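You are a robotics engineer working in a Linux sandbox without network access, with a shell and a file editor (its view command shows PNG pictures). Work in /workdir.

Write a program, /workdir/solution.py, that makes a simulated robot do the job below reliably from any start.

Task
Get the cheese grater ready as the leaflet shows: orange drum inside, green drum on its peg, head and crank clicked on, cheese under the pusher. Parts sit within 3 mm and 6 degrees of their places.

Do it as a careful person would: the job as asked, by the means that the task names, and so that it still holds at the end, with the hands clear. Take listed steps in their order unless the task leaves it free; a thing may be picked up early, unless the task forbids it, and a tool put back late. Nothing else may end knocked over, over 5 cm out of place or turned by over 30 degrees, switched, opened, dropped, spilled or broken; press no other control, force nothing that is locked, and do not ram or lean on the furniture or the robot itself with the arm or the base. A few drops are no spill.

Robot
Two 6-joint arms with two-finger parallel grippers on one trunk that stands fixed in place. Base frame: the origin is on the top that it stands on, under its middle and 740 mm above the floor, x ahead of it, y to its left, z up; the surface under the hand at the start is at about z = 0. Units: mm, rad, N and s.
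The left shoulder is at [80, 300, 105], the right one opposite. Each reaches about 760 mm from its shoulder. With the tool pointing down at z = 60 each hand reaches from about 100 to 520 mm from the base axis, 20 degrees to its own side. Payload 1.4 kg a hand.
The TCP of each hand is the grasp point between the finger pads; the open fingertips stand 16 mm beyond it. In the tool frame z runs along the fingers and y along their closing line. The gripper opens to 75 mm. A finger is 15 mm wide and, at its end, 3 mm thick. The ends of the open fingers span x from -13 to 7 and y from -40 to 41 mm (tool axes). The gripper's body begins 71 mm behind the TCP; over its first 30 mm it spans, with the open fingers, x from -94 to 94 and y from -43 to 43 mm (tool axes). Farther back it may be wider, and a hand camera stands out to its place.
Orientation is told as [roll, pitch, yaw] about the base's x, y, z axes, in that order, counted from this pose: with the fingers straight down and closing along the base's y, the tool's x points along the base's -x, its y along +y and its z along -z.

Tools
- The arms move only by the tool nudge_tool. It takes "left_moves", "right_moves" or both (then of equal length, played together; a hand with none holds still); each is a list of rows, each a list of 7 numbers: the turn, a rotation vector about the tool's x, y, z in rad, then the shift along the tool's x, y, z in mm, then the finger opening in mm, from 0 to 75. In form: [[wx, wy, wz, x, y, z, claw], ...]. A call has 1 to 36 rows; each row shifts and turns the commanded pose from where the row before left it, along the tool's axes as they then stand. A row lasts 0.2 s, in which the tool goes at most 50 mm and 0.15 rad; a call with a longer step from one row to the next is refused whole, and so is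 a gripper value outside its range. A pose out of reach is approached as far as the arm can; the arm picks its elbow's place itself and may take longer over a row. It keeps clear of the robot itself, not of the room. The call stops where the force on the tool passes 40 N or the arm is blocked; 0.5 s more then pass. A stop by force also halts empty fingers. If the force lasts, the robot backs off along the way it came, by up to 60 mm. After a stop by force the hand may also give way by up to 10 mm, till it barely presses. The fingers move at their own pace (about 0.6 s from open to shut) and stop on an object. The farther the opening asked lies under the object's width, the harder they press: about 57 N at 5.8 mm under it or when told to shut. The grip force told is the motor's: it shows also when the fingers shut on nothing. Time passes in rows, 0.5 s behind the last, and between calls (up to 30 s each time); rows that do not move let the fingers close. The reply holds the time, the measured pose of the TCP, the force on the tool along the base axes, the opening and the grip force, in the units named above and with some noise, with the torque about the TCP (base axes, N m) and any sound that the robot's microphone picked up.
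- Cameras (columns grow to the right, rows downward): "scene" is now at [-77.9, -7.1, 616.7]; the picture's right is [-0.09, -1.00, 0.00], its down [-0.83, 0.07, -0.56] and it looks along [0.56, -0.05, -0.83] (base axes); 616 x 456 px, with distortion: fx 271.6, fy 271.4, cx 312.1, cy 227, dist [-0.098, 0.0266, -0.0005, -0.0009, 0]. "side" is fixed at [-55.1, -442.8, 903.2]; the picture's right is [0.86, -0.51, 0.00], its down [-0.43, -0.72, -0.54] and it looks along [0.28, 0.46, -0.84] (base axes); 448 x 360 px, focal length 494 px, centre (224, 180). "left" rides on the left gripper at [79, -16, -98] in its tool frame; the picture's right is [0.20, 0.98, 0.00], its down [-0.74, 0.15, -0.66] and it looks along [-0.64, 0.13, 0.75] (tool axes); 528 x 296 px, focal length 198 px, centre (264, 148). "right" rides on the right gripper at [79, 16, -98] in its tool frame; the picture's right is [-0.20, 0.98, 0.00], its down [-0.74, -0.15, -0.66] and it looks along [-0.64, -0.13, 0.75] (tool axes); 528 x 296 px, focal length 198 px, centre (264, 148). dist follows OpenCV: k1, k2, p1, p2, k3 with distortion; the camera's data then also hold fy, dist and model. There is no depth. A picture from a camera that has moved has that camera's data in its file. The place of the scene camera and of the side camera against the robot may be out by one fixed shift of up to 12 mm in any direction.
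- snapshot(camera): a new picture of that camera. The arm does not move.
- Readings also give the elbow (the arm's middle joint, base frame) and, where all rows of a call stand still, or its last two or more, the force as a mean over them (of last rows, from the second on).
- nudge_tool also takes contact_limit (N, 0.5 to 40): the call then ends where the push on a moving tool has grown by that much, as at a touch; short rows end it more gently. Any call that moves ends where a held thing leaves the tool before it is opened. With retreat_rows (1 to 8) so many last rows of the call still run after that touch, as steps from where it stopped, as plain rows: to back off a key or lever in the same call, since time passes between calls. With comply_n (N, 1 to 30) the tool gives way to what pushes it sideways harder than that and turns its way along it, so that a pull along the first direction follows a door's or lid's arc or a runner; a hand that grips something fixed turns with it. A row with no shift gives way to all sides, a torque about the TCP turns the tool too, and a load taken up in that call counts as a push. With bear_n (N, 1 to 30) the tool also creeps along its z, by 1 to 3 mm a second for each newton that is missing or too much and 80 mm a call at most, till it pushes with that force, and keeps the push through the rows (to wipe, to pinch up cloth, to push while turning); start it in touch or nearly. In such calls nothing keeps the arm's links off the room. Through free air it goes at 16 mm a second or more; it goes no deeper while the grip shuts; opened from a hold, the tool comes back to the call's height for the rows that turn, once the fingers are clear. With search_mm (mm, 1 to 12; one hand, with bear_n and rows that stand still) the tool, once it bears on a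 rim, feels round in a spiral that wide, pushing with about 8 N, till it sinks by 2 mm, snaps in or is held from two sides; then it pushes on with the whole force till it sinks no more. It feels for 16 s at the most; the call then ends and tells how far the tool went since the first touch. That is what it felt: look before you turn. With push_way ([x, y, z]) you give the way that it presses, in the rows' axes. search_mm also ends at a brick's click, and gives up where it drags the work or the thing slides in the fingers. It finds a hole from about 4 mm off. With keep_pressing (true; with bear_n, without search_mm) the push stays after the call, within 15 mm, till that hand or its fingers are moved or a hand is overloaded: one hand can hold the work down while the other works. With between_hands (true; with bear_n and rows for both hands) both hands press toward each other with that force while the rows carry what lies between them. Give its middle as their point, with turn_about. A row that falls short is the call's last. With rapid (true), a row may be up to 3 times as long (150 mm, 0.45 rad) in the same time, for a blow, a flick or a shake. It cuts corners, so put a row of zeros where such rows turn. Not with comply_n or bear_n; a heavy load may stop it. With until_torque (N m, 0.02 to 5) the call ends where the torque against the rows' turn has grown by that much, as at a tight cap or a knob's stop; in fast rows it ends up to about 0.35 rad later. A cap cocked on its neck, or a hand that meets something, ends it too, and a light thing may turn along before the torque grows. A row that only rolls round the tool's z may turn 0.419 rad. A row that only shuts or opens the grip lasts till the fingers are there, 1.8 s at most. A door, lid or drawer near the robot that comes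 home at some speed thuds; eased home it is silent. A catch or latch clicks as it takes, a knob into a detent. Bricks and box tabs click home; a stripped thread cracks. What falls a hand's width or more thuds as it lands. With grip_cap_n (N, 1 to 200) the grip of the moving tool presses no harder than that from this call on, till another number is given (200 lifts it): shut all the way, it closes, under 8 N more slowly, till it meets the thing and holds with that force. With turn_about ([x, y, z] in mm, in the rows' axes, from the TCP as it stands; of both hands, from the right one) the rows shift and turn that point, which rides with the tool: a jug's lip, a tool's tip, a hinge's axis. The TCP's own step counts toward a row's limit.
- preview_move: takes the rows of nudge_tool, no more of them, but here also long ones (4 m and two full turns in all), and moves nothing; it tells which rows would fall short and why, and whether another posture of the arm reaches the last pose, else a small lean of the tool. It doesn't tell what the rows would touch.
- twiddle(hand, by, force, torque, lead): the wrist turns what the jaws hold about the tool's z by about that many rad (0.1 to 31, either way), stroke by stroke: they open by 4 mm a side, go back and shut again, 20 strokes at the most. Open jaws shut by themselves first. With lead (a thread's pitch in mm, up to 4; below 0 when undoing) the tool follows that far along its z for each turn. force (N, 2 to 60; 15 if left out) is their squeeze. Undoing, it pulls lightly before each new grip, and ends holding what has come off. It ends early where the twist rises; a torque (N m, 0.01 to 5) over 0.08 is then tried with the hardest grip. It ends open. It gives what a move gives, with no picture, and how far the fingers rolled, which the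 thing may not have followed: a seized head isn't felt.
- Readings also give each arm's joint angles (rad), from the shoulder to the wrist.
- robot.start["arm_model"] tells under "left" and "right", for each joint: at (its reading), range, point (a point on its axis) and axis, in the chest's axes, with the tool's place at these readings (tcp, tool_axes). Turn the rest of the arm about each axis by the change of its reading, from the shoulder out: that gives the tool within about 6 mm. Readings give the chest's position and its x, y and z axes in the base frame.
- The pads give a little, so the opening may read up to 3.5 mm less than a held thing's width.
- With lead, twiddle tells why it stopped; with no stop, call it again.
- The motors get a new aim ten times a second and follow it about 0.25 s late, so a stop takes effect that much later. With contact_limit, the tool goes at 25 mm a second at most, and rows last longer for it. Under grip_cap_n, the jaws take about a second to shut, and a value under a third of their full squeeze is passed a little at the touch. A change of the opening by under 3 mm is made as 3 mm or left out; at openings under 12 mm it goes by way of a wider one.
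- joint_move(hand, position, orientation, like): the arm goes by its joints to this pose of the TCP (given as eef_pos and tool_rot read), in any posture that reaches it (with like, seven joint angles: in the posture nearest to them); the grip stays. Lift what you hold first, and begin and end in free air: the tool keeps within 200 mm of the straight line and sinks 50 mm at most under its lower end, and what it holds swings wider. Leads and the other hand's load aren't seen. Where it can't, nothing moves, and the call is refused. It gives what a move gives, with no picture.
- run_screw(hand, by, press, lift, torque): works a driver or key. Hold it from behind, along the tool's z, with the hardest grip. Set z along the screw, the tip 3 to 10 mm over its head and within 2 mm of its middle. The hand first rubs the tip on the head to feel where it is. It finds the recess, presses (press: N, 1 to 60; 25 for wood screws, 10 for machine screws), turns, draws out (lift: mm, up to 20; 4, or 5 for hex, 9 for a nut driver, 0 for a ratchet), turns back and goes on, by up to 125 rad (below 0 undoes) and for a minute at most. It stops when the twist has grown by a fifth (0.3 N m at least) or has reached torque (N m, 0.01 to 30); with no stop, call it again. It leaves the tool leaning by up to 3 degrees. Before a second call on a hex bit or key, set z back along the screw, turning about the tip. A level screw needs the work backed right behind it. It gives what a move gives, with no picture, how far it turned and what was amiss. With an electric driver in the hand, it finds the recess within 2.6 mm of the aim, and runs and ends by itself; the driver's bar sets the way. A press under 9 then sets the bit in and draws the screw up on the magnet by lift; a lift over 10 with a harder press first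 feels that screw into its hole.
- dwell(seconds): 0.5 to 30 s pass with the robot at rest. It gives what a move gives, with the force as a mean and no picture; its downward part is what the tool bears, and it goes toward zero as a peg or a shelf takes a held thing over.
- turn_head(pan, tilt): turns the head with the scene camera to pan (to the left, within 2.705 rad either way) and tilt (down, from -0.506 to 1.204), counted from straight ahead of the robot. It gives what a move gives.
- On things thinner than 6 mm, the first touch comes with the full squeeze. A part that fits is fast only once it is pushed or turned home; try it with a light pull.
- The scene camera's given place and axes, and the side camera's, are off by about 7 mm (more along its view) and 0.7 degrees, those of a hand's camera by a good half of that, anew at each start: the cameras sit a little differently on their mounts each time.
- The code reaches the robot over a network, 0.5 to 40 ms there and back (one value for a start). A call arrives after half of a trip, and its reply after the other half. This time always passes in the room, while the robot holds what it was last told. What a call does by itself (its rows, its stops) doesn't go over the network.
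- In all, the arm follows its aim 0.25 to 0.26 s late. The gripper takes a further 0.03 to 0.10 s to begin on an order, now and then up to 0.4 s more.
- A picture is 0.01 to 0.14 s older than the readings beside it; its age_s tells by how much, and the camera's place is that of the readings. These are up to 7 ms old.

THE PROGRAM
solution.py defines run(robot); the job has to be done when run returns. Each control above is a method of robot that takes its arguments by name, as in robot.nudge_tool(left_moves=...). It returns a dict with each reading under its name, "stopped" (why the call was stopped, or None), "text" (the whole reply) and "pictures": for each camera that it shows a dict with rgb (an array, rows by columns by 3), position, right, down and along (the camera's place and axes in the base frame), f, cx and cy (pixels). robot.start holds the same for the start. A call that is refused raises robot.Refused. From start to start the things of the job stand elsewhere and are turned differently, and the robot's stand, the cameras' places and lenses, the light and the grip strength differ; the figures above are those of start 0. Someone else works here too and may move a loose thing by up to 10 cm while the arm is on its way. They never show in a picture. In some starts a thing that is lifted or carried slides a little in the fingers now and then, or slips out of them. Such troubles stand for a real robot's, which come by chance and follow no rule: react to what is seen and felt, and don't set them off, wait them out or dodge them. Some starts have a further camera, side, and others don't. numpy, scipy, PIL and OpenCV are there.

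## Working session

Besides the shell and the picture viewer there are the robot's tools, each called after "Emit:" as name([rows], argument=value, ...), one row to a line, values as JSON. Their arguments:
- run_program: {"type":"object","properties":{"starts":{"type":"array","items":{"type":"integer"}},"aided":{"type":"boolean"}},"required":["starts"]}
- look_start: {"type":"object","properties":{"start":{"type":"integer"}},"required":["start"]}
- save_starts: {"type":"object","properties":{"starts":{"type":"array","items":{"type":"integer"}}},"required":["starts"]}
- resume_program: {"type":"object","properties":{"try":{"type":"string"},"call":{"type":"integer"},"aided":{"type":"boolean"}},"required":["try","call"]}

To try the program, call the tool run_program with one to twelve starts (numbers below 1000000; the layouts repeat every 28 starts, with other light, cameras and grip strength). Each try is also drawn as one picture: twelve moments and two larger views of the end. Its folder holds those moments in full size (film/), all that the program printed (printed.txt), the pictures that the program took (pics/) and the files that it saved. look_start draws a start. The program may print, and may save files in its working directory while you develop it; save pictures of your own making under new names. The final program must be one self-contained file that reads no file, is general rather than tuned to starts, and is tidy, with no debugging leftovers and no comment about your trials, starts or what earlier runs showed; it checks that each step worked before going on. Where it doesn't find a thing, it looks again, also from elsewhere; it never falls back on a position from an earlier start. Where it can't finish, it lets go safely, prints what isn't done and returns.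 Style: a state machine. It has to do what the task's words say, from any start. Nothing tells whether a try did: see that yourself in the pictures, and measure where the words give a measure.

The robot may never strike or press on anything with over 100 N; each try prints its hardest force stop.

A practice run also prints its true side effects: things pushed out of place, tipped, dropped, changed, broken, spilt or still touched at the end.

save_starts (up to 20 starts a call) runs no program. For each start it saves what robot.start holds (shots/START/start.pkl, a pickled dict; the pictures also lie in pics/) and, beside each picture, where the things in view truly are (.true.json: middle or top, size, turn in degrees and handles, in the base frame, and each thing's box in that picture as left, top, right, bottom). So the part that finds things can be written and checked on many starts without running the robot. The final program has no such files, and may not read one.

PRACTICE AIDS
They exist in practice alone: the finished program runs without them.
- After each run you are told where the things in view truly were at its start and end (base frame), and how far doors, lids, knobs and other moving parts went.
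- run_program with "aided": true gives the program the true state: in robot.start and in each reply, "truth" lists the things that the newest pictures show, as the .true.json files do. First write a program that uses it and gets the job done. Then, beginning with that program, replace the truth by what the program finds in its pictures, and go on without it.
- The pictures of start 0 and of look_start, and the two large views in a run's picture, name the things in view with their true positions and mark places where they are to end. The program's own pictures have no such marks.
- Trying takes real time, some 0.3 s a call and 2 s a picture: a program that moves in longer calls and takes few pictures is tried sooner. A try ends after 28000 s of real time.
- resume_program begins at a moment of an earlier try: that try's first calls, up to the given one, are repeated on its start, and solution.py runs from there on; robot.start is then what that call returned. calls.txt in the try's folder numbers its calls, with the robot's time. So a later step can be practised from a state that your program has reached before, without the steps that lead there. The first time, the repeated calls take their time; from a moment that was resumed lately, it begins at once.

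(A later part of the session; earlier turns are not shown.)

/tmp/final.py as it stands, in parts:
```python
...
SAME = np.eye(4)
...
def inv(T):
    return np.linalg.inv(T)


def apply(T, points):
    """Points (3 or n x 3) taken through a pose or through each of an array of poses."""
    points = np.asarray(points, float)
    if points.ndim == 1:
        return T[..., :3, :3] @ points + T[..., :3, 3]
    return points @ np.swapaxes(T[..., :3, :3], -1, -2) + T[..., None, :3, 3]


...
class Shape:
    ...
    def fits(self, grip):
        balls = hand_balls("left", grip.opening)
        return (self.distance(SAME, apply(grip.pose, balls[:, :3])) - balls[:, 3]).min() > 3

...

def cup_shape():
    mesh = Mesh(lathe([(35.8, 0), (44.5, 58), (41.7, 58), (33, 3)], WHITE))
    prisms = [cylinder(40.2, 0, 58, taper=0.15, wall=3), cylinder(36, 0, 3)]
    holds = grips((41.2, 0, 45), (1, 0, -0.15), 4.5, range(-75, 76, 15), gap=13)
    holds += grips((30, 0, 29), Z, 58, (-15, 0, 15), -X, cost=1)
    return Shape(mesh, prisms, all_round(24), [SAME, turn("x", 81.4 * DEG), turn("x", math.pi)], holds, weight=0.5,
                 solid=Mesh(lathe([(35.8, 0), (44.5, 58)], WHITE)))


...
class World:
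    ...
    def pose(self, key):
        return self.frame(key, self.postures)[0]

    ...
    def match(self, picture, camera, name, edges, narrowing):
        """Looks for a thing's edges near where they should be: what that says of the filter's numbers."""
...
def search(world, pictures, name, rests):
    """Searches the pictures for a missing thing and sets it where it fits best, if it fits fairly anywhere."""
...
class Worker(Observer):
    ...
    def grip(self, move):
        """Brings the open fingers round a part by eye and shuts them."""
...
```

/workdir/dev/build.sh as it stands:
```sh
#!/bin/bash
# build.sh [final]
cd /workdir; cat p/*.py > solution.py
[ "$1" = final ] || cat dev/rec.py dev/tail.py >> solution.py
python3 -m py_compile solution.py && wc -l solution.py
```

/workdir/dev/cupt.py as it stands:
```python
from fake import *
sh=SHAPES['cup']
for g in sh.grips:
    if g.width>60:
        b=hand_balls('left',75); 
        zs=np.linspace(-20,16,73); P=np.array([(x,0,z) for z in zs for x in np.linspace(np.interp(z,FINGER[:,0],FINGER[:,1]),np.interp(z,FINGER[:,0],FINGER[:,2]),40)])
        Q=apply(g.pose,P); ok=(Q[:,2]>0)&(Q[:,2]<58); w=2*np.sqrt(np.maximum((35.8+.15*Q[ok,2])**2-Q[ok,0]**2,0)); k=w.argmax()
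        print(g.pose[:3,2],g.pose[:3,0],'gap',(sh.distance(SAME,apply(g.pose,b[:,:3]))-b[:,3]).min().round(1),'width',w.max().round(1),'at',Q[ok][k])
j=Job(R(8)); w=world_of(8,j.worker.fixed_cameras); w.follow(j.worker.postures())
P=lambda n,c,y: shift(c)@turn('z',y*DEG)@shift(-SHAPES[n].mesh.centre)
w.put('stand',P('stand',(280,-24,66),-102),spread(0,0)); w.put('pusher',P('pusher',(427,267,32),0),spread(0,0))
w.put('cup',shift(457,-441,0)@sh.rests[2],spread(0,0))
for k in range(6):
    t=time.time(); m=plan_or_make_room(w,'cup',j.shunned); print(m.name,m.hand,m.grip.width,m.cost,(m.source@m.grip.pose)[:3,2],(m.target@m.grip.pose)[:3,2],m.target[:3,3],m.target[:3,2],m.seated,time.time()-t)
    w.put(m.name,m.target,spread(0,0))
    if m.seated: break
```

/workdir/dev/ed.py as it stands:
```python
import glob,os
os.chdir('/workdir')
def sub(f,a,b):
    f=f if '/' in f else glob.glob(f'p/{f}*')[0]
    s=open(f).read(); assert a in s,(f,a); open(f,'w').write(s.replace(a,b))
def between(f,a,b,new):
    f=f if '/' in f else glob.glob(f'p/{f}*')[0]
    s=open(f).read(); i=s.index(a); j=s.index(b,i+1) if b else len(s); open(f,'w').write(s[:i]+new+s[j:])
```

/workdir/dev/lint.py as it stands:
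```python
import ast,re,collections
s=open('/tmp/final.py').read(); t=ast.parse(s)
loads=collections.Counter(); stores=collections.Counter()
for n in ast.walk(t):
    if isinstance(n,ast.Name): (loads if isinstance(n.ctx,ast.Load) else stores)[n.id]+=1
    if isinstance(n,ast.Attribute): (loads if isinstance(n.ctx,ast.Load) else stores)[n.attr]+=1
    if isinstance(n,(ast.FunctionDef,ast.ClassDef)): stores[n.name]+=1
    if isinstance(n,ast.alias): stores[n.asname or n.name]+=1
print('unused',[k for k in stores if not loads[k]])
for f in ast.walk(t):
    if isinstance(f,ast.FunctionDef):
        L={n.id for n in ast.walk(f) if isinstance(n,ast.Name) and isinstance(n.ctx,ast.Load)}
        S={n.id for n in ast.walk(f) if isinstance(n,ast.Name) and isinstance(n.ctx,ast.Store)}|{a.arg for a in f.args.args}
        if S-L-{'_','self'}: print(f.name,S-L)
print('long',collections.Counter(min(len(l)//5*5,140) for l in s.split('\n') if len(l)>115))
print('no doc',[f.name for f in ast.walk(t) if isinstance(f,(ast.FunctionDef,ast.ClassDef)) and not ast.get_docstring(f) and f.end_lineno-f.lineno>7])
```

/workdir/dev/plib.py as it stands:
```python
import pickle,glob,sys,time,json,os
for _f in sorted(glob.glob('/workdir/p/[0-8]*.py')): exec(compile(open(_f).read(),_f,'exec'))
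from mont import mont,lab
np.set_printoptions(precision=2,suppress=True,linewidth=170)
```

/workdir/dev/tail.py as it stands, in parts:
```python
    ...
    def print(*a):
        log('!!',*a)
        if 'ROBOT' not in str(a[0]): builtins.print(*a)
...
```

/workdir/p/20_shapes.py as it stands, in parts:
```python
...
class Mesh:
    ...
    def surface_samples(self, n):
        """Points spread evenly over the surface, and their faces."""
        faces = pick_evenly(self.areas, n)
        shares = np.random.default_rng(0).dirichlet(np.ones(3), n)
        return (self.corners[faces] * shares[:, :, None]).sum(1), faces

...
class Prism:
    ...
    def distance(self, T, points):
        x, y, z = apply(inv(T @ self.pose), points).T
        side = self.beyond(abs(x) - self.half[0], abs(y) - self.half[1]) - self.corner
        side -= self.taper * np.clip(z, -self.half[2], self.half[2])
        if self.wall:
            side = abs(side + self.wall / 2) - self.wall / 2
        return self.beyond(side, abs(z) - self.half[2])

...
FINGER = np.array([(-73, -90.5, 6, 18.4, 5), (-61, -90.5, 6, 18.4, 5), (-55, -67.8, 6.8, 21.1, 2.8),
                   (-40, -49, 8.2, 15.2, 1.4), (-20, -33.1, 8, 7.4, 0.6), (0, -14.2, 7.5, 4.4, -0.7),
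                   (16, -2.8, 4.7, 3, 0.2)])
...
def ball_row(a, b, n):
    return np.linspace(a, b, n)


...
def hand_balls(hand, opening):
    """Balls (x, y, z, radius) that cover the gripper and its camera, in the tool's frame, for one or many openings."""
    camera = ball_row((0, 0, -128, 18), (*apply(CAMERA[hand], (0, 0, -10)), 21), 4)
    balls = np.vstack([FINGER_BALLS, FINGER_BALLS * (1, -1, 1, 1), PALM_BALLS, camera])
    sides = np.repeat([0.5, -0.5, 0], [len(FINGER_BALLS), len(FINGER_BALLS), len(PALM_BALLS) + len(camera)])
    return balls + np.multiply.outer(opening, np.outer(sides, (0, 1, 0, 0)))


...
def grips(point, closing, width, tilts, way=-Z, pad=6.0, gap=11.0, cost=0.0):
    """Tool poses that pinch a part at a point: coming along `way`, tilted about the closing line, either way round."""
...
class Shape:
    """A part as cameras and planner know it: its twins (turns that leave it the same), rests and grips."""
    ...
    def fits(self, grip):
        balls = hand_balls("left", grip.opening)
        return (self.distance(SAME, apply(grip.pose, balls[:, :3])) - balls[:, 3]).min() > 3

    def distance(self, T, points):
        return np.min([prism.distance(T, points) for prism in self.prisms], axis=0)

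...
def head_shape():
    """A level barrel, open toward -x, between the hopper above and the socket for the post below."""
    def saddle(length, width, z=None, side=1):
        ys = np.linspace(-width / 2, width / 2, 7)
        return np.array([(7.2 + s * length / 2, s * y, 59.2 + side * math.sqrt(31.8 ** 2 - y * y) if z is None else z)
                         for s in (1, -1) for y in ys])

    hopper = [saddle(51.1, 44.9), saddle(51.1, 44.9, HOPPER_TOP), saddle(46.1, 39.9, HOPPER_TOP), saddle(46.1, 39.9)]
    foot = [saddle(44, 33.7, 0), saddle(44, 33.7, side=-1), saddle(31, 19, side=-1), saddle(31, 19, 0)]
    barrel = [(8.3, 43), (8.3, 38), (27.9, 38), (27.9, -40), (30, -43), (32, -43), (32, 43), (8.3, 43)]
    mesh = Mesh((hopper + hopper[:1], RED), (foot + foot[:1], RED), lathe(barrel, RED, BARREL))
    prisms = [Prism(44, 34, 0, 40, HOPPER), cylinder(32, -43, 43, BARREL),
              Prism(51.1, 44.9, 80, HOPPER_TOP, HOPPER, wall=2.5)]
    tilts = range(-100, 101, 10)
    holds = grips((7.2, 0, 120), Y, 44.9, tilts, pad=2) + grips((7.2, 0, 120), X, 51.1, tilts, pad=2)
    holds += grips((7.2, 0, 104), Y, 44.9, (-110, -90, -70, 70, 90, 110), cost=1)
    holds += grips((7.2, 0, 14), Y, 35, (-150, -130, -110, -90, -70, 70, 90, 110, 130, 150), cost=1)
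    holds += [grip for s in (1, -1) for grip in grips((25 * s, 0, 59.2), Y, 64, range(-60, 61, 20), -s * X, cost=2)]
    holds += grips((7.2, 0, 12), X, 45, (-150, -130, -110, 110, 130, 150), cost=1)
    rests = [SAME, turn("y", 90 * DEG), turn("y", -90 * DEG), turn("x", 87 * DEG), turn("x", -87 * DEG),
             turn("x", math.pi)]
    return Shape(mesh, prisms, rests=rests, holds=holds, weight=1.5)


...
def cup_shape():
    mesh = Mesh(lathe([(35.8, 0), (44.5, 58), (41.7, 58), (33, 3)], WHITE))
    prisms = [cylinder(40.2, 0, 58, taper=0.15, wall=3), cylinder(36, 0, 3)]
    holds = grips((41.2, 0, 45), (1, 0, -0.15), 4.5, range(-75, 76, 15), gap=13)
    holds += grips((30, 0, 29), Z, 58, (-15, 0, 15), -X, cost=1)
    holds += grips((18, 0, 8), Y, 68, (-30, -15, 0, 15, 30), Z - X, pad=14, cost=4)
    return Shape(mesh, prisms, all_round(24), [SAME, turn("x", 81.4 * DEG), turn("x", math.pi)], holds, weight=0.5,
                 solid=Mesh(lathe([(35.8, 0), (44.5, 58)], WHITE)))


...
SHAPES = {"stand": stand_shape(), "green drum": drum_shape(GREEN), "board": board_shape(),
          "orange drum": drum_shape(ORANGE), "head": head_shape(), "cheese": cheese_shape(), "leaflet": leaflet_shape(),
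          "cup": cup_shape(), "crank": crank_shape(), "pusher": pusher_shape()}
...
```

```bash
cd /workdir && for s in 166 194; do echo == $s; awk '/^TAKE.*head/{p=1} /^(SURVEY|FIT|CHOOSE)/{p=0} p' runs/043_start$s/trace.txt | cut -c1-190 | grep -E "TAKE|!!|claw .* 0 ->|head" | head -50; done
```

```text
== 166
TAKE [162] t=302 cpu=54 head left seated=False cost 11.4 w35 at(1.2 0.0 14.0) z(-0.0 -0.0 -1.0)->(-0.0 0.0 -1.0) (342.2 310.0 44.5)->(420.5 315.0 43.0)
  [165] head 0.90/171 err(-3.4 -3.8 1.6) dyaw 120.2 tilt 89.9/90
  [167] head 0.80/305 err(-3.8 -4.0 2.6) dyaw 82.6 tilt 89.4/90 LOW board:0.27/38
  [169] head 0.82/312 err(-3.8 -3.8 3.0) dyaw 84.0 tilt 89.3/90
  [170] claw left 0 -> 35.6 force 57.3
  [172] head 0.84/311 err(-3.7 -4.3 3.7) dyaw 31.3 tilt 88.9/89
  [174] head 0.89/310 err(-4.6 -4.4 2.4) dyaw 154.5 tilt 89.9/91 LOW board:0.40/45
  [176] head 0.90/312 err(-4.6 -3.7 2.1) dyaw 135.5 tilt 89.7/90 LOW board:0.30/50
  [183] head 0.81/239 err(-3.5 -4.9 1.4) dyaw 7.3 tilt 89.2/90
TAKE [183] t=337 cpu=57 head left seated=False cost 5.4 w45 at(5.2 0.0 120.3) z(0.2 -0.0 -1.0)->(0.1 0.2 -1.0) (421.0 314.3 43.4)->(460.2 376.1 43.0)
  [185] head 0.86/276 err(-3.5 -4.5 1.6) dyaw -1.2 tilt 89.3/90 LOW board:0.38/40
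  [187] head 0.84/355 err(-3.4 -4.4 1.5) dyaw 1.1 tilt 89.4/90 LOW left:0.34/129 board:0.28/38
  [188] claw left 0 -> 52.9 force 57.2
!! take: the fingers missed the head
TAKE [224] t=424 cpu=65 head left seated=False cost 7.2 w45 at(1.6 0.0 106.1) z(0.3 -0.0 -0.9)->(0.2 0.3 -0.9) (420.9 315.5 43.8)->(460.2 376.1 43.0)
  [226] head 0.87/295 err(-3.8 -4.2 1.4) dyaw 12.1 tilt 89.6/90 LOW board:0.39/46
  [228] head 0.86/421 err(-3.8 -4.1 1.4) dyaw 13.6 tilt 89.6/90 LOW left:0.35/123 board:0.28/45
  [229] claw left 0 -> 47.9 force 56.4
!! take: the fingers missed the head
TAKE [265] t=512 cpu=73 head left seated=False cost 8.3 w45 at(5.2 0.0 120.3) z(0.2 -0.0 -1.0)->(0.1 0.2 -1.0) (425.2 316.4 43.9)->(460.2 376.1 43.0)
  [267] head 0.86/282 err(-4.3 -3.5 1.3) dyaw 41.6 tilt 89.7/90 LOW board:0.33/42
  [269] head 0.86/357 err(-4.3 -3.5 1.3) dyaw 29.4 tilt 89.6/90 LOW left:0.34/130 board:0.30/39
  [270] claw left 0 -> 52.4 force 57.1
!! take: the fingers missed the head
TAKE [306] t=599 cpu=80 head left seated=False cost 10.2 w45 at(1.6 0.0 106.1) z(0.3 -0.0 -0.9)->(0.2 0.3 -0.9) (425.6 316.9 43.6)->(460.2 376.1 43.0)
  [308] head 0.89/293 err(-3.9 -3.5 1.2) dyaw 27.5 tilt 89.5/90 LOW board:0.33/48
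  [310] head 0.84/420 err(-3.9 -3.4 1.3) dyaw 20.9 tilt 89.5/90 LOW left:0.33/119 board:0.28/46
  [312] head 0.84/419 err(-3.9 -3.6 1.4) dyaw 18.4 tilt 89.5/90 LOW left:0.33/122
  [313] claw left 0 -> 45.4 force 57.2
  [315] head 0.82/351 err(-5.0 -4.1 2.8) dyaw 41.4 tilt 89.1/90 LOW board:0.37/57
  [317] head 0.83/352 err(-4.6 -5.4 0.8) dyaw -40.1 tilt 89.9/90 LOW left:0.37/86
  [319] head 0.83/353 err(-5.0 -5.1 1.1) dyaw -177.5 tilt 90.0/90 LOW left:0.34/86
  [326] head 0.84/315 err(-4.3 -4.4 1.3) dyaw 21.1 tilt 90.0/90
TAKE [326] t=627 cpu=82 head left seated=True cost 1.5 w45 at(5.7 0.0 121.3) z(0.3 0.6 -0.8)->(-0.2 -0.7 -0.6) (458.9 376.6 44.3)->(271.4 -20.7 98.5)
  [328] head 0.92/231 err(-4.3 -5.0 1.6) dyaw -30.2 tilt 89.9/90
  [330] head 0.94/227 err(-4.3 -5.0 1.6) dyaw -32.4 tilt 89.9/90
  [332] head 0.91/248 err(-4.4 -5.0 1.7) dyaw -63.9 tilt 90.0/90
  [334] head 0.94/248 err(-4.5 -5.1 1.7) dyaw -71.4 tilt 90.0/90
  [336] head 0.90/253 err(-4.5 -5.1 1.8) dyaw -83.2 tilt 90.0/90
  [337] claw left 0 -> 45.6 force 57.0
  [339] head 0.86/252 err(-4.9 -4.9 2.5) dyaw -1.7 tilt 89.9/90
== 194
TAKE [210] t=376 cpu=57 head left seated=False cost 11.5 w35 at(1.2 0.0 14.0) z(-0.0 0.0 -1.0)->(-0.0 0.0 -1.0) (339.1 311.1 44.2)->(420.5 330.0 43.0)
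  [213] head 0.88/169 err(-6.7 -2.6 1.5) dyaw 100.7 tilt 89.7/90
  [215] head 0.83/268 err(-6.6 -2.7 2.5) dyaw 85.6 tilt 89.4/90 LOW board:0.38/32
  [217] head 0.83/286 err(-6.3 -2.9 3.3) dyaw 79.3 tilt 89.2/90
  [219] head 0.87/261 err(-6.4 -2.7 3.3) dyaw 79.9 tilt 89.2/90
  [220] claw left 0 -> 35.4 force 56.9
  [222] head 0.91/248 err(-6.5 -2.6 3.5) dyaw 57.8 tilt 89.1/90
  [224] head 0.92/251 err(-7.7 -3.3 2.3) dyaw -111.3 tilt 89.9/91 LOW board:0.32/40
  [226] head 0.96/250 err(-7.8 -2.5 2.4) dyaw -148.3 tilt 89.6/90 LOW board:0.26/44
  [233] head 0.82/209 err(-7.5 -2.9 1.2) dyaw 6.4 tilt 89.3/90
TAKE [233] t=412 cpu=60 head left seated=False cost 5.4 w45 at(5.2 0.0 120.3) z(0.2 -0.0 -1.0)->(0.0 0.2 -1.0) (420.0 329.3 43.3)->(350.0 400.5 43.0)
  [235] head 0.90/293 err(-7.4 -2.7 1.6) dyaw 4.0 tilt 89.4/90 LOW board:0.40/42
  [237] head 0.84/393 err(-7.4 -2.6 1.5) dyaw 3.7 tilt 89.4/90 LOW left:0.39/140 board:0.38/38
  [238] claw left 0 -> 52.8 force 57.0
!! take: the fingers missed the head
TAKE [274] t=500 cpu=68 head left seated=False cost 7.3 w45 at(1.6 0.0 106.1) z(0.3 0.0 -0.9)->(0.2 0.3 -0.9) (420.4 330.3 44.0)->(460.2 376.1 43.0)
  [276] head 0.90/311 err(-7.1 -2.8 1.4) dyaw 15.6 tilt 89.7/90
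  [278] head 0.91/448 err(-7.1 -2.9 1.4) dyaw 18.8 tilt 89.7/90 LOW left:0.38/133
  [279] claw left 0 -> 53.4 force 57.3
!! take: the fingers missed the head
TAKE [315] t=586 cpu=75 head left seated=False cost 8.4 w45 at(5.2 0.0 120.3) z(0.2 0.0 -1.0)->(0.1 0.2 -1.0) (420.8 330.8 44.2)->(460.2 376.1 43.0)
  [317] head 0.87/296 err(-6.7 -3.2 1.5) dyaw 31.1 tilt 89.7/90 LOW board:0.34/42
  [319] head 0.85/395 err(-6.8 -3.3 1.4) dyaw 29.2 tilt 89.7/90 LOW left:0.38/141 board:0.38/39
  [320] claw left 0 -> 52.8 force 57.1
!! take: the fingers missed the head
TAKE [356] t=673 cpu=82 head left seated=False cost 10.3 w45 at(1.6 0.0 106.1) z(0.3 -0.0 -0.9)->(0.2 0.3 -0.9) (420.9 331.2 44.3)->(460.2 376.1 43.0)
  [358] head 0.88/307 err(-6.6 -2.4 1.5) dyaw 49.3 tilt 89.8/90 LOW board:0.39/48
  [360] head 0.88/442 err(-6.6 -2.5 1.6) dyaw 31.5 tilt 89.7/90
  [361] claw left 0 -> 52.8 force 56.8
!! take: the fingers missed the head
TAKE [397] t=760 cpu=90 head left seated=False cost 10.6 w35 at(1.6 0.0 16.1) z(0.3 -0.0 -0.9)->(0.2 0.3 -0.9) (421.4 331.7 44.2)->(460.2 376.1 43.0)
  [399] head 0.91/221 err(-7.1 -2.9 1.4) dyaw 41.7 tilt 89.7/90 LOW board:0.37/41
  [401] head 0.82/359 err(-7.3 -4.0 1.7) dyaw 2.0 tilt 89.6/90 LOW board:0.38/48
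  [402] claw left 0 -> 35.4 force 56.9
  [404] head 0.66/366 err(-7.3 -3.7 3.3) dyaw -123.0 tilt 89.3/91
  [406] head 0.63/362 err(-6.7 -2.1 1.6) dyaw 164.9 tilt 89.9/91
  [408] head 0.87/368 err(-7.3 -3.3 1.4) dyaw -1.8 tilt 91.1/91
  [415] head 0.62/235 err(-6.7 -3.0 1.6) dyaw 1.2 tilt 89.3/90
TAKE [415] t=788 cpu=93 head left seated=True cost 1.6 w45 at(5.5 0.0 121.0) z(0.2 0.4 -0.9)->(-0.2 -0.8 -0.5) (459.0 374.8 43.7)->(272.2 -19.8 98.3)
  [417] head 0.87/175 err(-7.6 -3.4 1.7) dyaw -16.1 tilt 89.8/90
  [419] head 0.83/289 err(-7.7 -3.2 1.8) dyaw -58.5 tilt 89.9/90
  [420] claw left 0 -> 45.5 force 57.4
  [422] head 0.73/287 err(-7.6 -3.3 2.9) dyaw 84.4 tilt 90.2/90
```

```bash
cd /workdir/dev && cat > clw.py <<'E'
from plib import *
for n,sh in SHAPES.items():
    if not sh.grips: continue
    P=np.vstack([sh.mesh.vertices,sh.mesh.surface_samples(60000)[0]]); rows=[]
    for g in sh.grips:
        Q=apply(inv(g.pose),P); z=Q[:,2]; f=lambda k:np.interp(z,FINGER[:,0],FINGER[:,k])
        ok=(z<16)&(z>-73)&(Q[:,0]>f(1))&(Q[:,0]<f(2))&(abs(Q[:,1])<g.opening/2+f(4))
        w=(Q[:,1]-f(4))[ok].max()+(-Q[:,1]-f(4))[ok].max()
        b=hand_balls('left',g.width); d=(sh.distance(SAME,apply(g.pose,b[:,:3]))-b[:,3]).min()
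        rows.append((w-g.width,d,g))
    print(n,len(rows),'excess',min(r[0] for r in rows).round(1),max(r[0] for r in rows).round(1),'ball',min(r[1] for r in rows).round(1))
    for e,d,g in sorted(rows,key=lambda r:r[1]):
        if e>2.4 or d<-2.8: print('   ',g.width,g.pose[:3,3],g.pose[:3,2],g.pose[:3,0],'excess %.1f ball %.1f'%(e,d))
E
OMP_NUM_THREADS=1 python3 clw.py
```

```text
stand 72 excess 0.2 0.5 ball -0.3
green drum 46 excess 0.9 2.9 ball -2.5
    13 [  3.86   0.   113.6 ] [-0.64  0.   -0.77] [-0.77  0.    0.64] excess 2.6 ball -2.5
    13 [ -3.86   0.   113.6 ] [ 0.64  0.   -0.77] [-0.77  0.   -0.64] excess 2.6 ball -2.4
    13 [ -5.44   0.   111.54] [ 0.91  0.   -0.42] [-0.42  0.   -0.91] excess 2.7 ball -1.8
    13 [ -6.   0. 109.] [ 1.  0. -0.] [-0.  0. -1.] excess 2.9 ball -1.8
orange drum 54 excess 0.8 2.9 ball -2.5
    13 [  3.86   0.   113.6 ] [-0.64  0.   -0.77] [-0.77  0.    0.64] excess 2.6 ball -2.5
    13 [ -3.86   0.   113.6 ] [ 0.64  0.   -0.77] [-0.77  0.   -0.64] excess 2.6 ball -2.4
    13 [ -5.44   0.   111.54] [ 0.91  0.   -0.42] [-0.42  0.   -0.91] excess 2.7 ball -1.8
    13 [ -6.   0. 109.] [ 1.  0. -0.] [-0.  0. -1.] excess 2.9 ball -1.8
head 139 excess 0.1 9.8 ball -3.1
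    35 [12.84  0.   11.95] [-0.94  0.    0.34] [-0.34  0.   -0.94] excess 6.5 ball -3.1
    35 [ 1.56  0.   16.05] [ 0.94  0.   -0.34] [0.34 0.   0.94] excess 9.8 ball -3.0
    44.9 [  9.2   0.  120. ] [-1.  0. -0.] [-0.  0.  1.] excess 6.4 ball -2.8
    44.9 [  1.56   0.   106.05] [ 0.94  0.   -0.34] [0.34 0.   0.94] excess 6.2 ball -2.5
    35 [12.84  0.   16.05] [-0.94  0.   -0.34] [-0.34  0.    0.94] excess 5.0 ball -1.2
cheese 13 excess 0.6 1.4 ball -1.2
cup 23 excess -2.0 5.3 ball -3.3
    4.5 [41.83  4.24 49.2 ] [-0.1  -0.71 -0.7 ] [-0.1   0.71 -0.7 ] excess 5.3 ball -3.3
    4.5 [41.83 -4.24 49.2 ] [-0.1   0.71 -0.7 ] [-0.1  -0.71 -0.7 ] excess 5.0 ball -3.3
    4.5 [42.09  0.   50.93] [-0.15  0.   -0.99] [0. 1. 0.] excess 4.1 ball -2.6
    4.5 [42.09  0.   50.93] [-0.15  0.   -0.99] [ 0. -1.  0.] excess 4.4 ball -2.6
crank 115 excess 0.4 7.9 ball -4.9
    17 [36.21  0.   -3.39] [0.64 0.   0.77] [ 0.77  0.   -0.64] excess 7.9 ball -4.9
pusher 92 excess 1.1 3.3 ball -1.3
    37.8 [-5.8   0.   30.45] [0.97 0.   0.26] [ 0.26  0.   -0.97] excess 3.3 ball -1.3
```

```bash
cd /workdir/dev && cat > clw2.py <<'E'
from plib import *
import re,collections
D=collections.defaultdict(list)
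for f in sorted(glob.glob('/workdir/runs/0[34]*/trace.txt')):
    cur=None
    for l in open(f):
        m=re.match(r'TAKE .* cpu=\d+ (.*) (left|right) seated.* w(\d+) at\((.*?)\)',l)
        if m: cur=(m[1],int(m[3]),m[4])
        m=re.search(r'claw \w+ 0 -> ([\d.]+)',l)
        if m and cur: D[cur].append(float(m[1])); cur=None
for k in sorted(D):
    v=np.array(D[k])
    if k[0]=='head' or v.max()>k[1]+2.4 or v.min()<k[1]-4: print(k,len(v),v.min(),np.median(v),v.max())
sh=SHAPES['head']; P=np.vstack([sh.mesh.vertices,sh.mesh.surface_samples(60000)[0]])
for g in sh.grips:
    Q=apply(inv(g.pose),P); z=Q[:,2]; f=lambda k:np.interp(z,FINGER[:,0],FINGER[:,k]); e=[]
    for lo in (f(1),np.interp(z,(-61,16),(-90.5,-2.8))):
        ok=(z<16)&(z>-73)&(Q[:,0]>lo)&(Q[:,0]<f(2))&(abs(Q[:,1])<g.opening/2+f(4))
        e.append((Q[:,1]-f(4))[ok].max()+(-Q[:,1]-f(4))[ok].max()-g.width)
    d=sh.prisms[1].distance(SAME,apply(g.pose,np.array([(-60,g.width/2,-35.)])))[0]
    if e[1]>2.2 or d<5: print('   ',g.width,g.pose[:3,3],g.pose[:3,2],g.pose[:3,0],np.array(e),'%.1f'%d)
E
OMP_NUM_THREADS=1 python3 clw2.py
```

```text
('cup', 68, '25.0 0.0 -4.1') 2 0.0 0.0 0.0
('cup', 68, '27.9 0.0 -1.9') 5 0.0 0.0 66.2
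('cup', 68, '30.1 0.0 1.0') 4 0.0 0.0 0.0
('head', 35, '1.2 0.0 14.0') 2 35.4 35.5 35.6
('head', 35, '1.6 0.0 16.1') 1 35.4 35.4 35.4
('head', 35, '11.8 0.0 10.1') 2 35.6 35.650000000000006 35.7
('head', 35, '2.6 0.0 10.1') 4 35.7 35.7 35.8
('head', 45, '1.6 0.0 101.9') 2 45.5 45.55 45.6
('head', 45, '1.6 0.0 106.1') 4 45.4 50.349999999999994 53.4
('head', 45, '12.8 0.0 106.1') 3 45.6 45.6 45.6
('head', 45, '5.2 0.0 119.7') 3 45.6 45.6 45.6
('head', 45, '5.2 0.0 120.0') 2 45.5 45.55 45.6
('head', 45, '5.2 0.0 120.3') 8 45.5 52.599999999999994 53.2
('head', 45, '5.3 0.0 120.7') 2 45.6 45.85 46.1
('head', 45, '5.5 0.0 121.0') 2 45.5 45.5 45.5
('head', 45, '5.7 0.0 121.3') 27 45.4 45.6 46.1
('head', 45, '5.9 0.0 121.5') 1 45.6 45.6 45.6
('head', 45, '6.2 0.0 121.7') 6 45.4 45.55 45.6
('head', 45, '6.5 0.0 121.9') 4 45.5 45.6 45.6
('head', 45, '7.2 -5.6 9.9') 2 45.5 45.55 45.6
('head', 45, '7.2 4.6 8.1') 1 45.8 45.8 45.8
('head', 45, '7.9 0.0 121.9') 5 45.5 45.6 45.6
('head', 45, '8.2 0.0 121.7') 9 45.5 45.6 45.6
('head', 45, '8.5 0.0 121.5') 25 45.4 45.6 45.8
('head', 45, '8.7 0.0 121.3') 11 45.5 45.6 45.8
('head', 45, '8.9 0.0 121.0') 1 45.5 45.5 45.5
('head', 45, '9.1 0.0 120.7') 5 45.4 45.6 45.8
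('head', 45, '9.2 0.0 120.0') 2 45.6 45.6 45.6
('head', 51, '7.2 -0.7 121.9') 4 51.5 51.6 51.6
('head', 51, '7.2 -1.5 121.3') 4 51.5 51.5 51.6
('head', 51, '7.2 -1.7 121.0') 1 51.6 51.6 51.6
('head', 51, '7.2 -2.0 120.3') 2 51.4 51.55 51.7
('head', 51, '7.2 0.7 121.9') 3 51.6 51.6 51.6
('head', 51, '7.2 1.0 121.7') 10 51.4 51.5 51.9
('head', 51, '7.2 1.5 121.3') 3 51.5 51.5 51.6
('head', 51, '7.2 1.7 121.0') 2 51.6 51.650000000000006 51.7
('head', 51, '7.2 2.0 120.3') 1 51.6 51.6 51.6
    44.9 [  9.17   0.   120.35] [-0.98  0.   -0.17] [-0.17  0.    0.98] [1.4  7.48] 11.1
    44.9 [  9.2   0.  120. ] [-1.  0. -0.] [-0.  0.  1.] [ 6.4  16.31] 1.2
    44.9 [  5.32   0.   120.68] [ 0.94  0.   -0.34] [0.34 0.   0.94] [1.4  2.61] 5.1
    44.9 [  5.23   0.   120.35] [ 0.98  0.   -0.17] [0.17 0.   0.98] [ 1.39 15.23] -3.3
    44.9 [ 12.84   0.   106.05] [-0.94  0.   -0.34] [-0.34  0.    0.94] [ 1.4  10.23] 23.2
    44.9 [  1.56   0.   106.05] [ 0.94  0.   -0.34] [0.34 0.   0.94] [ 6.16 15.57] 8.8
    35 [12.84  0.   16.05] [-0.94  0.   -0.34] [-0.34  0.    0.94] [4.98 4.98] 61.8
    35 [12.84  0.   11.95] [-0.94  0.    0.34] [-0.34  0.   -0.94] [ 6.54 19.8 ] 23.2
    35 [ 1.56  0.   16.05] [ 0.94  0.   -0.34] [0.34 0.   0.94] [9.77 9.77] 58.0
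```

```bash
cd /workdir/dev && python3 - <<'E'
from ed import *
sub('20','grips((18, 0, 8), Y, 68, (-30, -15, 0, 15, 30), Z - X, pad=14, cost=4)','grips((8, 0, 7), Y, 72, (-30, -15, 0, 15, 30), Z - X, pad=14, cost=4)')
sub('20','''        balls = hand_balls("left", grip.opening)
        return (self.distance(SAME, apply(grip.pose, balls[:, :3])) - balls[:, 3]).min() > 3
''','''        balls, least = hand_balls("left", grip.opening), min(3, (grip.opening - grip.width) / 3)
        return (self.distance(SAME, apply(grip.pose, balls[:, :3])) - balls[:, 3]).min() > least
''')
sub('20','''    hopper = [saddle(51.1, 44.9)''','''    def misses_barrel(grip):
        slanting_edge = ball_row((-30, 1, -8), (-90, 3, -61), 12) + Y * grip.width / 2
        return prisms[1].distance(SAME, apply(grip.pose, slanting_edge)).min() > 0

    hopper = [saddle(51.1, 44.9)''')
sub('20','Shape(mesh, prisms, rests=rests, holds=holds, weight=1.5)','Shape(mesh, prisms, rests=rests, holds=filter(misses_barrel, holds), weight=1.5)')
E
export OMP_NUM_THREADS=1; python3 cupt.py; python3 clw2.py | grep -v "^("; python3 clw.py | grep -v "^ "; cd ..; bash dev/build.sh; cd dev; (python3 fake.py > fake.out2 2>&1 &) 
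```

```text
[-0.97  0.    0.26] [0.26 0.   0.97] gap 1.2 width 73.8 at [ 7.28  0.   12.06]
[-0.87  0.    0.5 ] [0.5  0.   0.87] gap 1.4 width 73.2 at [ 8.62  0.   12.07]
[-0.71  0.    0.71] [0.71 0.   0.71] gap 1.4 width 73.0 at [5.56 0.   7.39]
[-0.5   0.    0.87] [0.87 0.   0.5 ] gap 1.3 width 73.2 at [4.58 0.   7.33]
[-0.26  0.    0.97] [0.97 0.   0.26] gap 1.2 width 73.4 at [4.78 0.   8.21]
[-0.26  0.    0.97] [-0.97  0.   -0.26] gap 1.1 width 73.7 at [2.94 0.   7.72]
[-0.5   0.    0.87] [-0.87  0.   -0.5 ] gap 1.3 width 73.3 at [3.26 0.   6.57]
[-0.71  0.    0.71] [-0.71  0.   -0.71] gap 1.4 width 73.0 at [5.57 0.   7.4 ]
[-0.87  0.    0.5 ] [-0.5   0.   -0.87] gap 1.4 width 73.1 at [ 7.67  0.   10.42]
[-0.97  0.    0.26] [-0.26  0.   -0.97] gap 1.3 width 73.4 at [ 6.79  0.   10.22]
cup right 72 36.43897590944359 [ 0.5   0.5  -0.71] [-0.18  0.8  -0.57] [365.   106.33  47.4 ] [0.   0.99 0.15] False 5.61451530456543
cup left 4.5 14.651702566566335 [ 0.49 -0.82 -0.28] [ 0.38 -0.35 -0.86] [255.42  30.6   30.  ] [0. 0. 1.] True 4.898522853851318
    44.9 [  5.32   0.   120.68] [ 0.94  0.   -0.34] [0.34 0.   0.94] [1.4  2.61] 5.1
    35 [12.84  0.   16.05] [-0.94  0.   -0.34] [-0.34  0.    0.94] [4.98 4.98] 61.8
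    35 [ 1.56  0.   16.05] [ 0.94  0.   -0.34] [0.34 0.   0.94] [9.77 9.77] 58.0
stand 72 excess 0.2 0.5 ball -0.3
green drum 46 excess 0.9 2.9 ball -2.5
orange drum 54 excess 0.8 2.9 ball -2.5
head 133 excess 0.1 9.8 ball -3.0
cheese 13 excess 0.6 1.4 ball -1.2
cup 24 excess 0.4 5.3 ball -3.3
crank 115 excess 0.4 7.9 ball -4.9
pusher 92 excess 1.1 3.3 ball -1.3
2448 solution.py
```

Emit:
resume_program(try="041_start176", call=140, aided=true)

```text
start 176: the program ran to its end; ended at 1136 s after 501 calls; force stops 0; side effects: none; picture: runs/044_start176/film.png
truly, at the start (base frame, mm): grater stand middle [223.0, -158.0, 66.0], turned 91.0 degrees; catch cup middle [353.0, 28.0, 41.0], turned -92.0 degrees; coarse drum middle [270.0, 176.0, 73.0], turned 160.0 degrees; fine drum middle [334.0, -338.0, 73.0], turned -102.0 degrees; cheddar cube middle [289.0, -538.0, 25.0], turned -140.0 degrees; food pusher middle [244.0, 67.0, 44.0], turned -79.0 degrees; grater head middle [537.0, 148.0, 43.0], turned 116.0 degrees; grater crank middle [228.0, -343.0, 35.0], turned -65.0 degrees; short beech board middle [277.0, -159.0, 6.0], turned -92.0 degrees; cheese grater leaflet middle [547.0, -178.0, 133.0], turned -91.0 degrees
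truly, at the end (base frame, mm): grater stand middle [280.0, -24.0, 66.0], turned -102.0 degrees; catch cup middle [256.0, 31.0, 59.0], turned 21.0 degrees; coarse drum middle [239.0, -50.0, 155.0], turned 168.0 degrees; fine drum middle [325.0, -70.0, 91.0], turned -57.0 degrees; cheddar cube middle [236.0, -54.0, 200.0], turned -12.0 degrees; food pusher middle [236.0, -55.0, 250.0], turned -101.0 degrees; grater head middle [239.0, -49.0, 168.0], turned -102.0 degrees; grater crank middle [224.0, -117.0, 124.0], turned -37.0 degrees; short beech board middle [277.0, -159.0, 6.0], turned -92.0 degrees; cheese grater leaflet middle [547.0, -178.0, 133.0], turned -91.0 degrees
fit: stopped in row 11 (left hand): the held thing left the tool; the commanded pose is now the measured one
The grater is ready.
calls 498 clock 1136 cpu 133
```

```bash
cd /workdir; cut -c1-170 dev/fake.out2; grep -v found runs/044_start176/trace.txt | grep -E "^[A-Z!]|cup|claw .* 0 ->" | cut -c1-190 | head -60
```

```text
0 20s [192, 1793] sta~R4 cupR0 greR0 heaL1 oraL4 cra~R9 craR7 cheL1 pus~L4 pusL0 The grater is ready.
1 34s [219, 2109] gre~R0 che~R2 sta~R3 cupL0 greR0 heaR2 ora~L9 ora~R6 oraL1 craR4 cheR0 pusL1 The grater is ready.
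2 34s [239, 2341] hea~R1 cup~L0 sta~R2 cupL0 greR0 heaR1 ora~R7 oraL2 craR3 cheR0 pus~R10 pus~R4 pusR0 The grater is ready.
3 29s [217, 2179] hea~R0 cup~L0 sta~R0 cupL0 greR0 heaR1 ora~R8 oraL4 craR3 cheR1 pusR1 The grater is ready.
4 57s [212, 2102] hea~R0 cup~L0 sta~R2 cupL0 greR0 heaR1 ora~R10 oraL6 craR4 cheR0 pusL0 The grater is ready.
5 56s [215, 2138] hea~R0 sta~R1 cupL0 greR0 heaR1 ora~R9 ora~L5 oraL1 cra~R9 craR7 cheR0 pusL1 The grater is ready.
6 25s [195, 2022] hea~R1 cup~L0 sta~R2 cupL0 greR0 heaR1 oraL5 craR3 cheR1 pusL0 The grater is ready.
7 31s [232, 2277] cup~R0 pus~L1 sta~R3 cupR0 greR0 hea~R5 heaL2 ora~R9 oraL3 cra~R9 craR7 cheR3 pusL0 The grater is ready.
8 44s [228, 2238] cup~R0 pus~R0 sta~R1 cupR0 greR0 hea~L9 heaR2 ora~L9 ora~L6 oraL2 craR5 cheR1 pusR0 The grater is ready.
9 19s [184, 1827] sta~R4 cupL0 greR0 heaL1 oraL2 craR4 cheR1 pus~L22 pusL2 The grater is ready.
10 39s [216, 2070] sta~R2 cupL0 greR0 hea~L5 heaL1 ora~L9 ora~L6 oraL2 cra~R9 craR7 cheR0 pusL1 The grater is ready.
11 33s [222, 2159] hea~R0 cup~L0 sta~R3 cupL0 greR0 heaR1 ora~L10 ora~L5 oraL1 craR4 cheR1 pusL0 The grater is ready.
12 33s [228, 2073] hea~L0 cup~L0 sta~R2 cupL0 greR0 heaL1 ora~L8 ora~L5 oraL1 craR5 cheR0 pus~L5 pusL1 The grater is ready.
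13 34s [206, 2029] hea~R1 cup~R0 sta~R1 cupR0 greR0 heaR1 ora~L9 oraL4 craR4 cheR0 pusL1 The grater is ready.
14 26s [193, 1895] hea~R0 sta~R2 cupL0 greR0 heaR1 oraL1 cra~R8 craR6 cheR1 pusL1 The grater is ready.
15 33s [209, 2031] gre~R0 sta~R1 cupL0 greR0 hea~R5 heaR1 ora~L7 oraL3 craR2 cheR0 pusL1 The grater is ready.
16 23s [185, 1893] cup~R0 sta~R3 cupR0 greR0 heaL2 oraL4 craR5 cheR0 pusL2 The grater is ready.
17 30s [206, 2059] cupL0 greR0 heaR1 ora~R10 ora~R6 oraL1 cra~R9 craR7 cheR1 pus~L6 pusL2 The grater is ready.
18 31s [207, 2055] cup~R0 sta~R1 cupR0 greR0 hea~L5 heaL2 ora~L9 oraL2 craR4 cheR0 pusL0 The grater is ready.
19 37s [216, 2139] cup~R0 sta~R1 cupR0 greR0 hea~L14 heaL5 ora~L9 oraL2 cra~R9 craR7 cheR1 pusL0 The grater is ready.
20 24s [182, 1817] sta~R1 cupL0 greR0 heaL6 ora~L6 oraL3 craR3 cheR1 pusL0 The grater is ready.
21 22s [198, 1955] sta~R2 cupL0 greR0 hea~L5 heaL1 ora~L7 oraL2 craR4 cheR0 pusL1 The grater is ready.
22 23s [193, 1844] sta~L2 cupL0 greR0 heaL1 ora~L5 oraL1 craR8 cheR0 pus~L4 pusL0 The grater is ready.
23 32s [221, 2150] hea~R1 cup~R0 sta~R3 cupR0 greR0 heaR1 ora~R6 oraL2 cra~R8 craR6 cheR0 pusL3 The grater is ready.
24 39s [220, 2245] hea~R0 cup~R0 sta~R2 cupR0 greR0 heaR1 ora~R5 oraL2 cra~R9 craR7 cheR0 pusL1 The grater is ready.
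25 22s [207, 1966] sta~R2 cupL0 greR0 hea~L5 heaL1 oraL1 cra~R8 craR7 cheR0 pus~L4 pusR0 The grater is ready.
26 34s [222, 2158] cup~L0 sta~R1 cupL0 greR0 hea~L14 heaL4 ora~R8 oraL4 craR3 cheR0 pus~L4 pusL1 The grater is ready.
27 35s [249, 2397] ora~R1 cup~L0 sta~R3 cupL0 greR0 hea~L4 heaR1 ora~R7 oraL2 cra~R9 craR7 cheR1 pus~L8 pusL1 The grater is ready.
SURVEY [0] t=0 cpu=0
CHOOSE [30] t=357 cpu=24
TAKE [30] t=357 cpu=32 cup right seated=False cost 36.6 w72 at(17.9 0.0 -2.9) z(0.5 0.5 -0.7)->(0.6 0.6 -0.6) (459.8 -439.7 56.7)->(260.7 -249.8 47.4)
  [32] cup 0.96/120 err(1.8 1.2 -0.9) dyaw 0.0 tilt 179.3/180
  [34] cup 0.93/130 err(1.4 2.4 -1.6) dyaw 0.0 tilt 179.1/180
  [36] cup 0.91/135 err(1.5 2.3 -1.9) dyaw 0.0 tilt 179.0/180
  [37] claw right 0 -> 70.9 force 51.7
  [39] cup 0.93/130 err(1.3 2.3 -2.5) dyaw 0.0 tilt 178.2/179
SET_ASIDE [39] t=402 cpu=33
  [42] cup 0.91/131 err(2.9 3.8 0.6) dyaw 0.0 tilt 80.8/82
  [44] cup 0.94/127 err(3.6 4.1 0.5) dyaw 0.0 tilt 81.3/83
RELEASE [45] t=417 cpu=34
  [51] cup 0.84/167 err(2.9 3.2 0.7) dyaw 0.0 tilt 79.7/82
CHOOSE [51] t=423 cpu=35
TAKE [51] t=423 cpu=41 cup left seated=True cost 14.5 w4 at(42.1 -1.6 50.7) z(-0.2 -0.9 -0.3)->(0.3 -0.1 -1.0) (262.2 -248.9 46.5)->(256.1 32.8 30.4)
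  [54] cup 0.75/218 err(2.2 2.4 0.7) dyaw 0.0 tilt 80.9/82
  [56] cup 0.76/217 err(2.1 2.0 0.7) dyaw 0.0 tilt 81.2/82
  [58] cup 0.87/249 err(2.1 2.0 0.7) dyaw 0.0 tilt 81.4/82
  [59] claw left 0 -> 3.2 force 52.3
  [61] cup 0.86/213 err(1.9 2.0 0.8) dyaw 0.0 tilt 78.8/79
FIT [61] t=447 cpu=43
  [65] cup 0.79/256 aside(-7.8 2.9 0.0) out 26.4 ang 1.0 TRUE(-7.4 3.4 26.0) err(1.2 1.9 0.8) dyaw 0.0 tilt 1.3/1 LOW left:0.38/134
  [68] cup 0.78/263 aside(-2.6 1.3 0.0) out 18.0 ang 0.4 TRUE(-2.4 1.4 18.0) err(0.9 2.1 0.5) dyaw 0.0 tilt 0.6/1
  [71] cup 0.79/260 aside(-1.3 0.4 0.0) out 16.0 ang 0.2 TRUE(-1.4 0.4 16.0) err(1.2 2.3 0.5) dyaw 0.0 tilt 0.2/0
  [74] cup 0.75/270 aside(0.8 0.1 -0.0) out 3.8 ang 0.3 TRUE(0.6 0.4 4.0) err(1.2 2.0 0.3) dyaw 0.0 tilt 0.1/0
  [77] cup 0.78/241 aside(0.4 -0.0 -0.0) out 0.2 ang 0.1 TRUE(0.6 0.4 0.0) err(1.0 1.9 0.7) dyaw 0.0 tilt 0.4/0
RELEASE [78] t=468 cpu=46
  [84] cup 0.80/290 aside(0.3 -0.2 -0.0) out 0.3 ang 0.2 TRUE(0.6 0.4 0.0) err(0.5 1.7 0.9) dyaw 0.0 tilt 0.1/0
CHOOSE [84] t=473 cpu=47
TAKE [84] t=473 cpu=48 green drum right seated=True cost 0.1 w54 at(-2.1 0.0 60.6) z(0.3 -0.1 -0.9)->(0.3 0.2 -0.9) (336.0 -336.1 12.9)->(325.2 -67.3 30.2)
  [92] claw right 0 -> 52.9 force 52.1
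FIT [94] t=490 cpu=50
RELEASE [120] t=514 cpu=54
CHOOSE [126] t=520 cpu=55
TAKE [126] t=520 cpu=56 head left seated=False cost 10.5 w35 at(11.8 0.0 10.1) z(0.6 0.1 -0.8)->(0.3 -0.6 -0.8) (468.0 139.2 42.6)->(164.8 -133.9 55.0)
  [136] claw left 0 -> 35.6 force 52.1
SET_ASIDE [138] t=538 cpu=57
RELEASE [144] t=552 cpu=58
CHOOSE [150] t=558 cpu=58
TAKE [150] t=558 cpu=59 head right seated=True cost 2.9 w45 at(9.2 0.0 120.0) z(-0.0 0.0 -1.0)->(0.2 1.0 0.0) (166.1 -138.3 56.3)->(239.9 -46.7 98.3)
  [158] claw right 0 -> 45.7 force 52.1
FIT [160] t=576 cpu=60
!!   [207] ROBOT None ['heard: snap']
RELEASE [210] t=659 cpu=66
CHOOSE [216] t=665 cpu=67
TAKE [216] t=665 cpu=71 orange drum right seated=False cost 7.9 w54 at(-5.6 0.0 78.1) z(0.8 0.5 -0.3)->(-0.2 0.4 -0.9) (269.8 178.3 13.9)->(192.6 -179.8 41.4)
  [219] orange drum 0.68/138 err(-0.5 2.7 1.2) dyaw 0.0 tilt 0.2/0 LOW cup:0.35/48
  [224] claw right 0 -> 52.9 force 51.6
SET_ASIDE [226] t=687 cpu=73
RELEASE [232] t=702 cpu=74
CHOOSE [238] t=708 cpu=75
TAKE [238] t=708 cpu=75 orange drum left seated=True cost 3.5 w58 at(-5.7 0.0 -2.7) z(0.6 -0.3 -0.7)->(-0.2 -0.7 -0.7) (192.3 -178.2 44.4)->(252.9 10.6 157.0)
  [247] claw left 0 -> 55.8 force 52.2
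FIT [249] t=730 cpu=77
!!   [250] ROBOT stopped in row 11 (left hand): the held thing left the tool; the commanded pose is now the measured one []
!! fit: stopped in row 11 (left hand): the held thing left the tool; the commanded pose is now the measured one
RECOVER [250] t=736 cpu=80
SURVEY [255] t=742 cpu=80
  [286] cup 0.80/752 aside(0.2 0.4 -0.0) out 0.2 ang 0.2 TRUE(0.6 0.4 0.0) err(0.6 1.6 1.2) dyaw 0.0 tilt 0.1/0
CHOOSE [286] t=818 cpu=89
```

```bash
cd /workdir/dev && python3 - <<'E'
from ed import *
sub('20','''def cup_shape():
''','''def cup_shape():
    """It is held by its wall, between rim and base or, if it is upside down, across its base, which only just fits."""
''')
E
cd /workdir; bash dev/build.sh final; cat p/*.py > /tmp/final.py; python3 dev/lint.py; awk 'length>120' /tmp/final.py; diff dev/final_039.py solution.py; cp solution.py dev/final_045.py; cp -r p dev/p_045
```

```text
2322 solution.py
unused ['_']
long Counter({115: 62, 120: 10})
no doc ['__init__', '__init__', '__init__', '__init__', 'run']
441,442c441,442
<         balls = hand_balls("left", grip.opening)
<         return (self.distance(SAME, apply(grip.pose, balls[:, :3])) - balls[:, 3]).min() > 3
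---
>         balls, least = hand_balls("left", grip.opening), min(3, (grip.opening - grip.width) / 3)
>         return (self.distance(SAME, apply(grip.pose, balls[:, :3])) - balls[:, 3]).min() > least
489a490,493
>     def misses_barrel(grip):
>         slanting_edge = ball_row((-30, 1, -8), (-90, 3, -61), 12) + Y * grip.width / 2
>         return prisms[1].distance(SAME, apply(grip.pose, slanting_edge)).min() > 0
> 
504c508
<     return Shape(mesh, prisms, rests=rests, holds=holds, weight=1.5)
---
>     return Shape(mesh, prisms, rests=rests, holds=filter(misses_barrel, holds), weight=1.5)
522a527
>     """It is held by its wall, between rim and base or, if it is upside down, across its base, which only just fits."""
526a532
>     holds += grips((8, 0, 7), Y, 72, (-30, -15, 0, 15, 30), Z - X, pad=14, cost=4)
```

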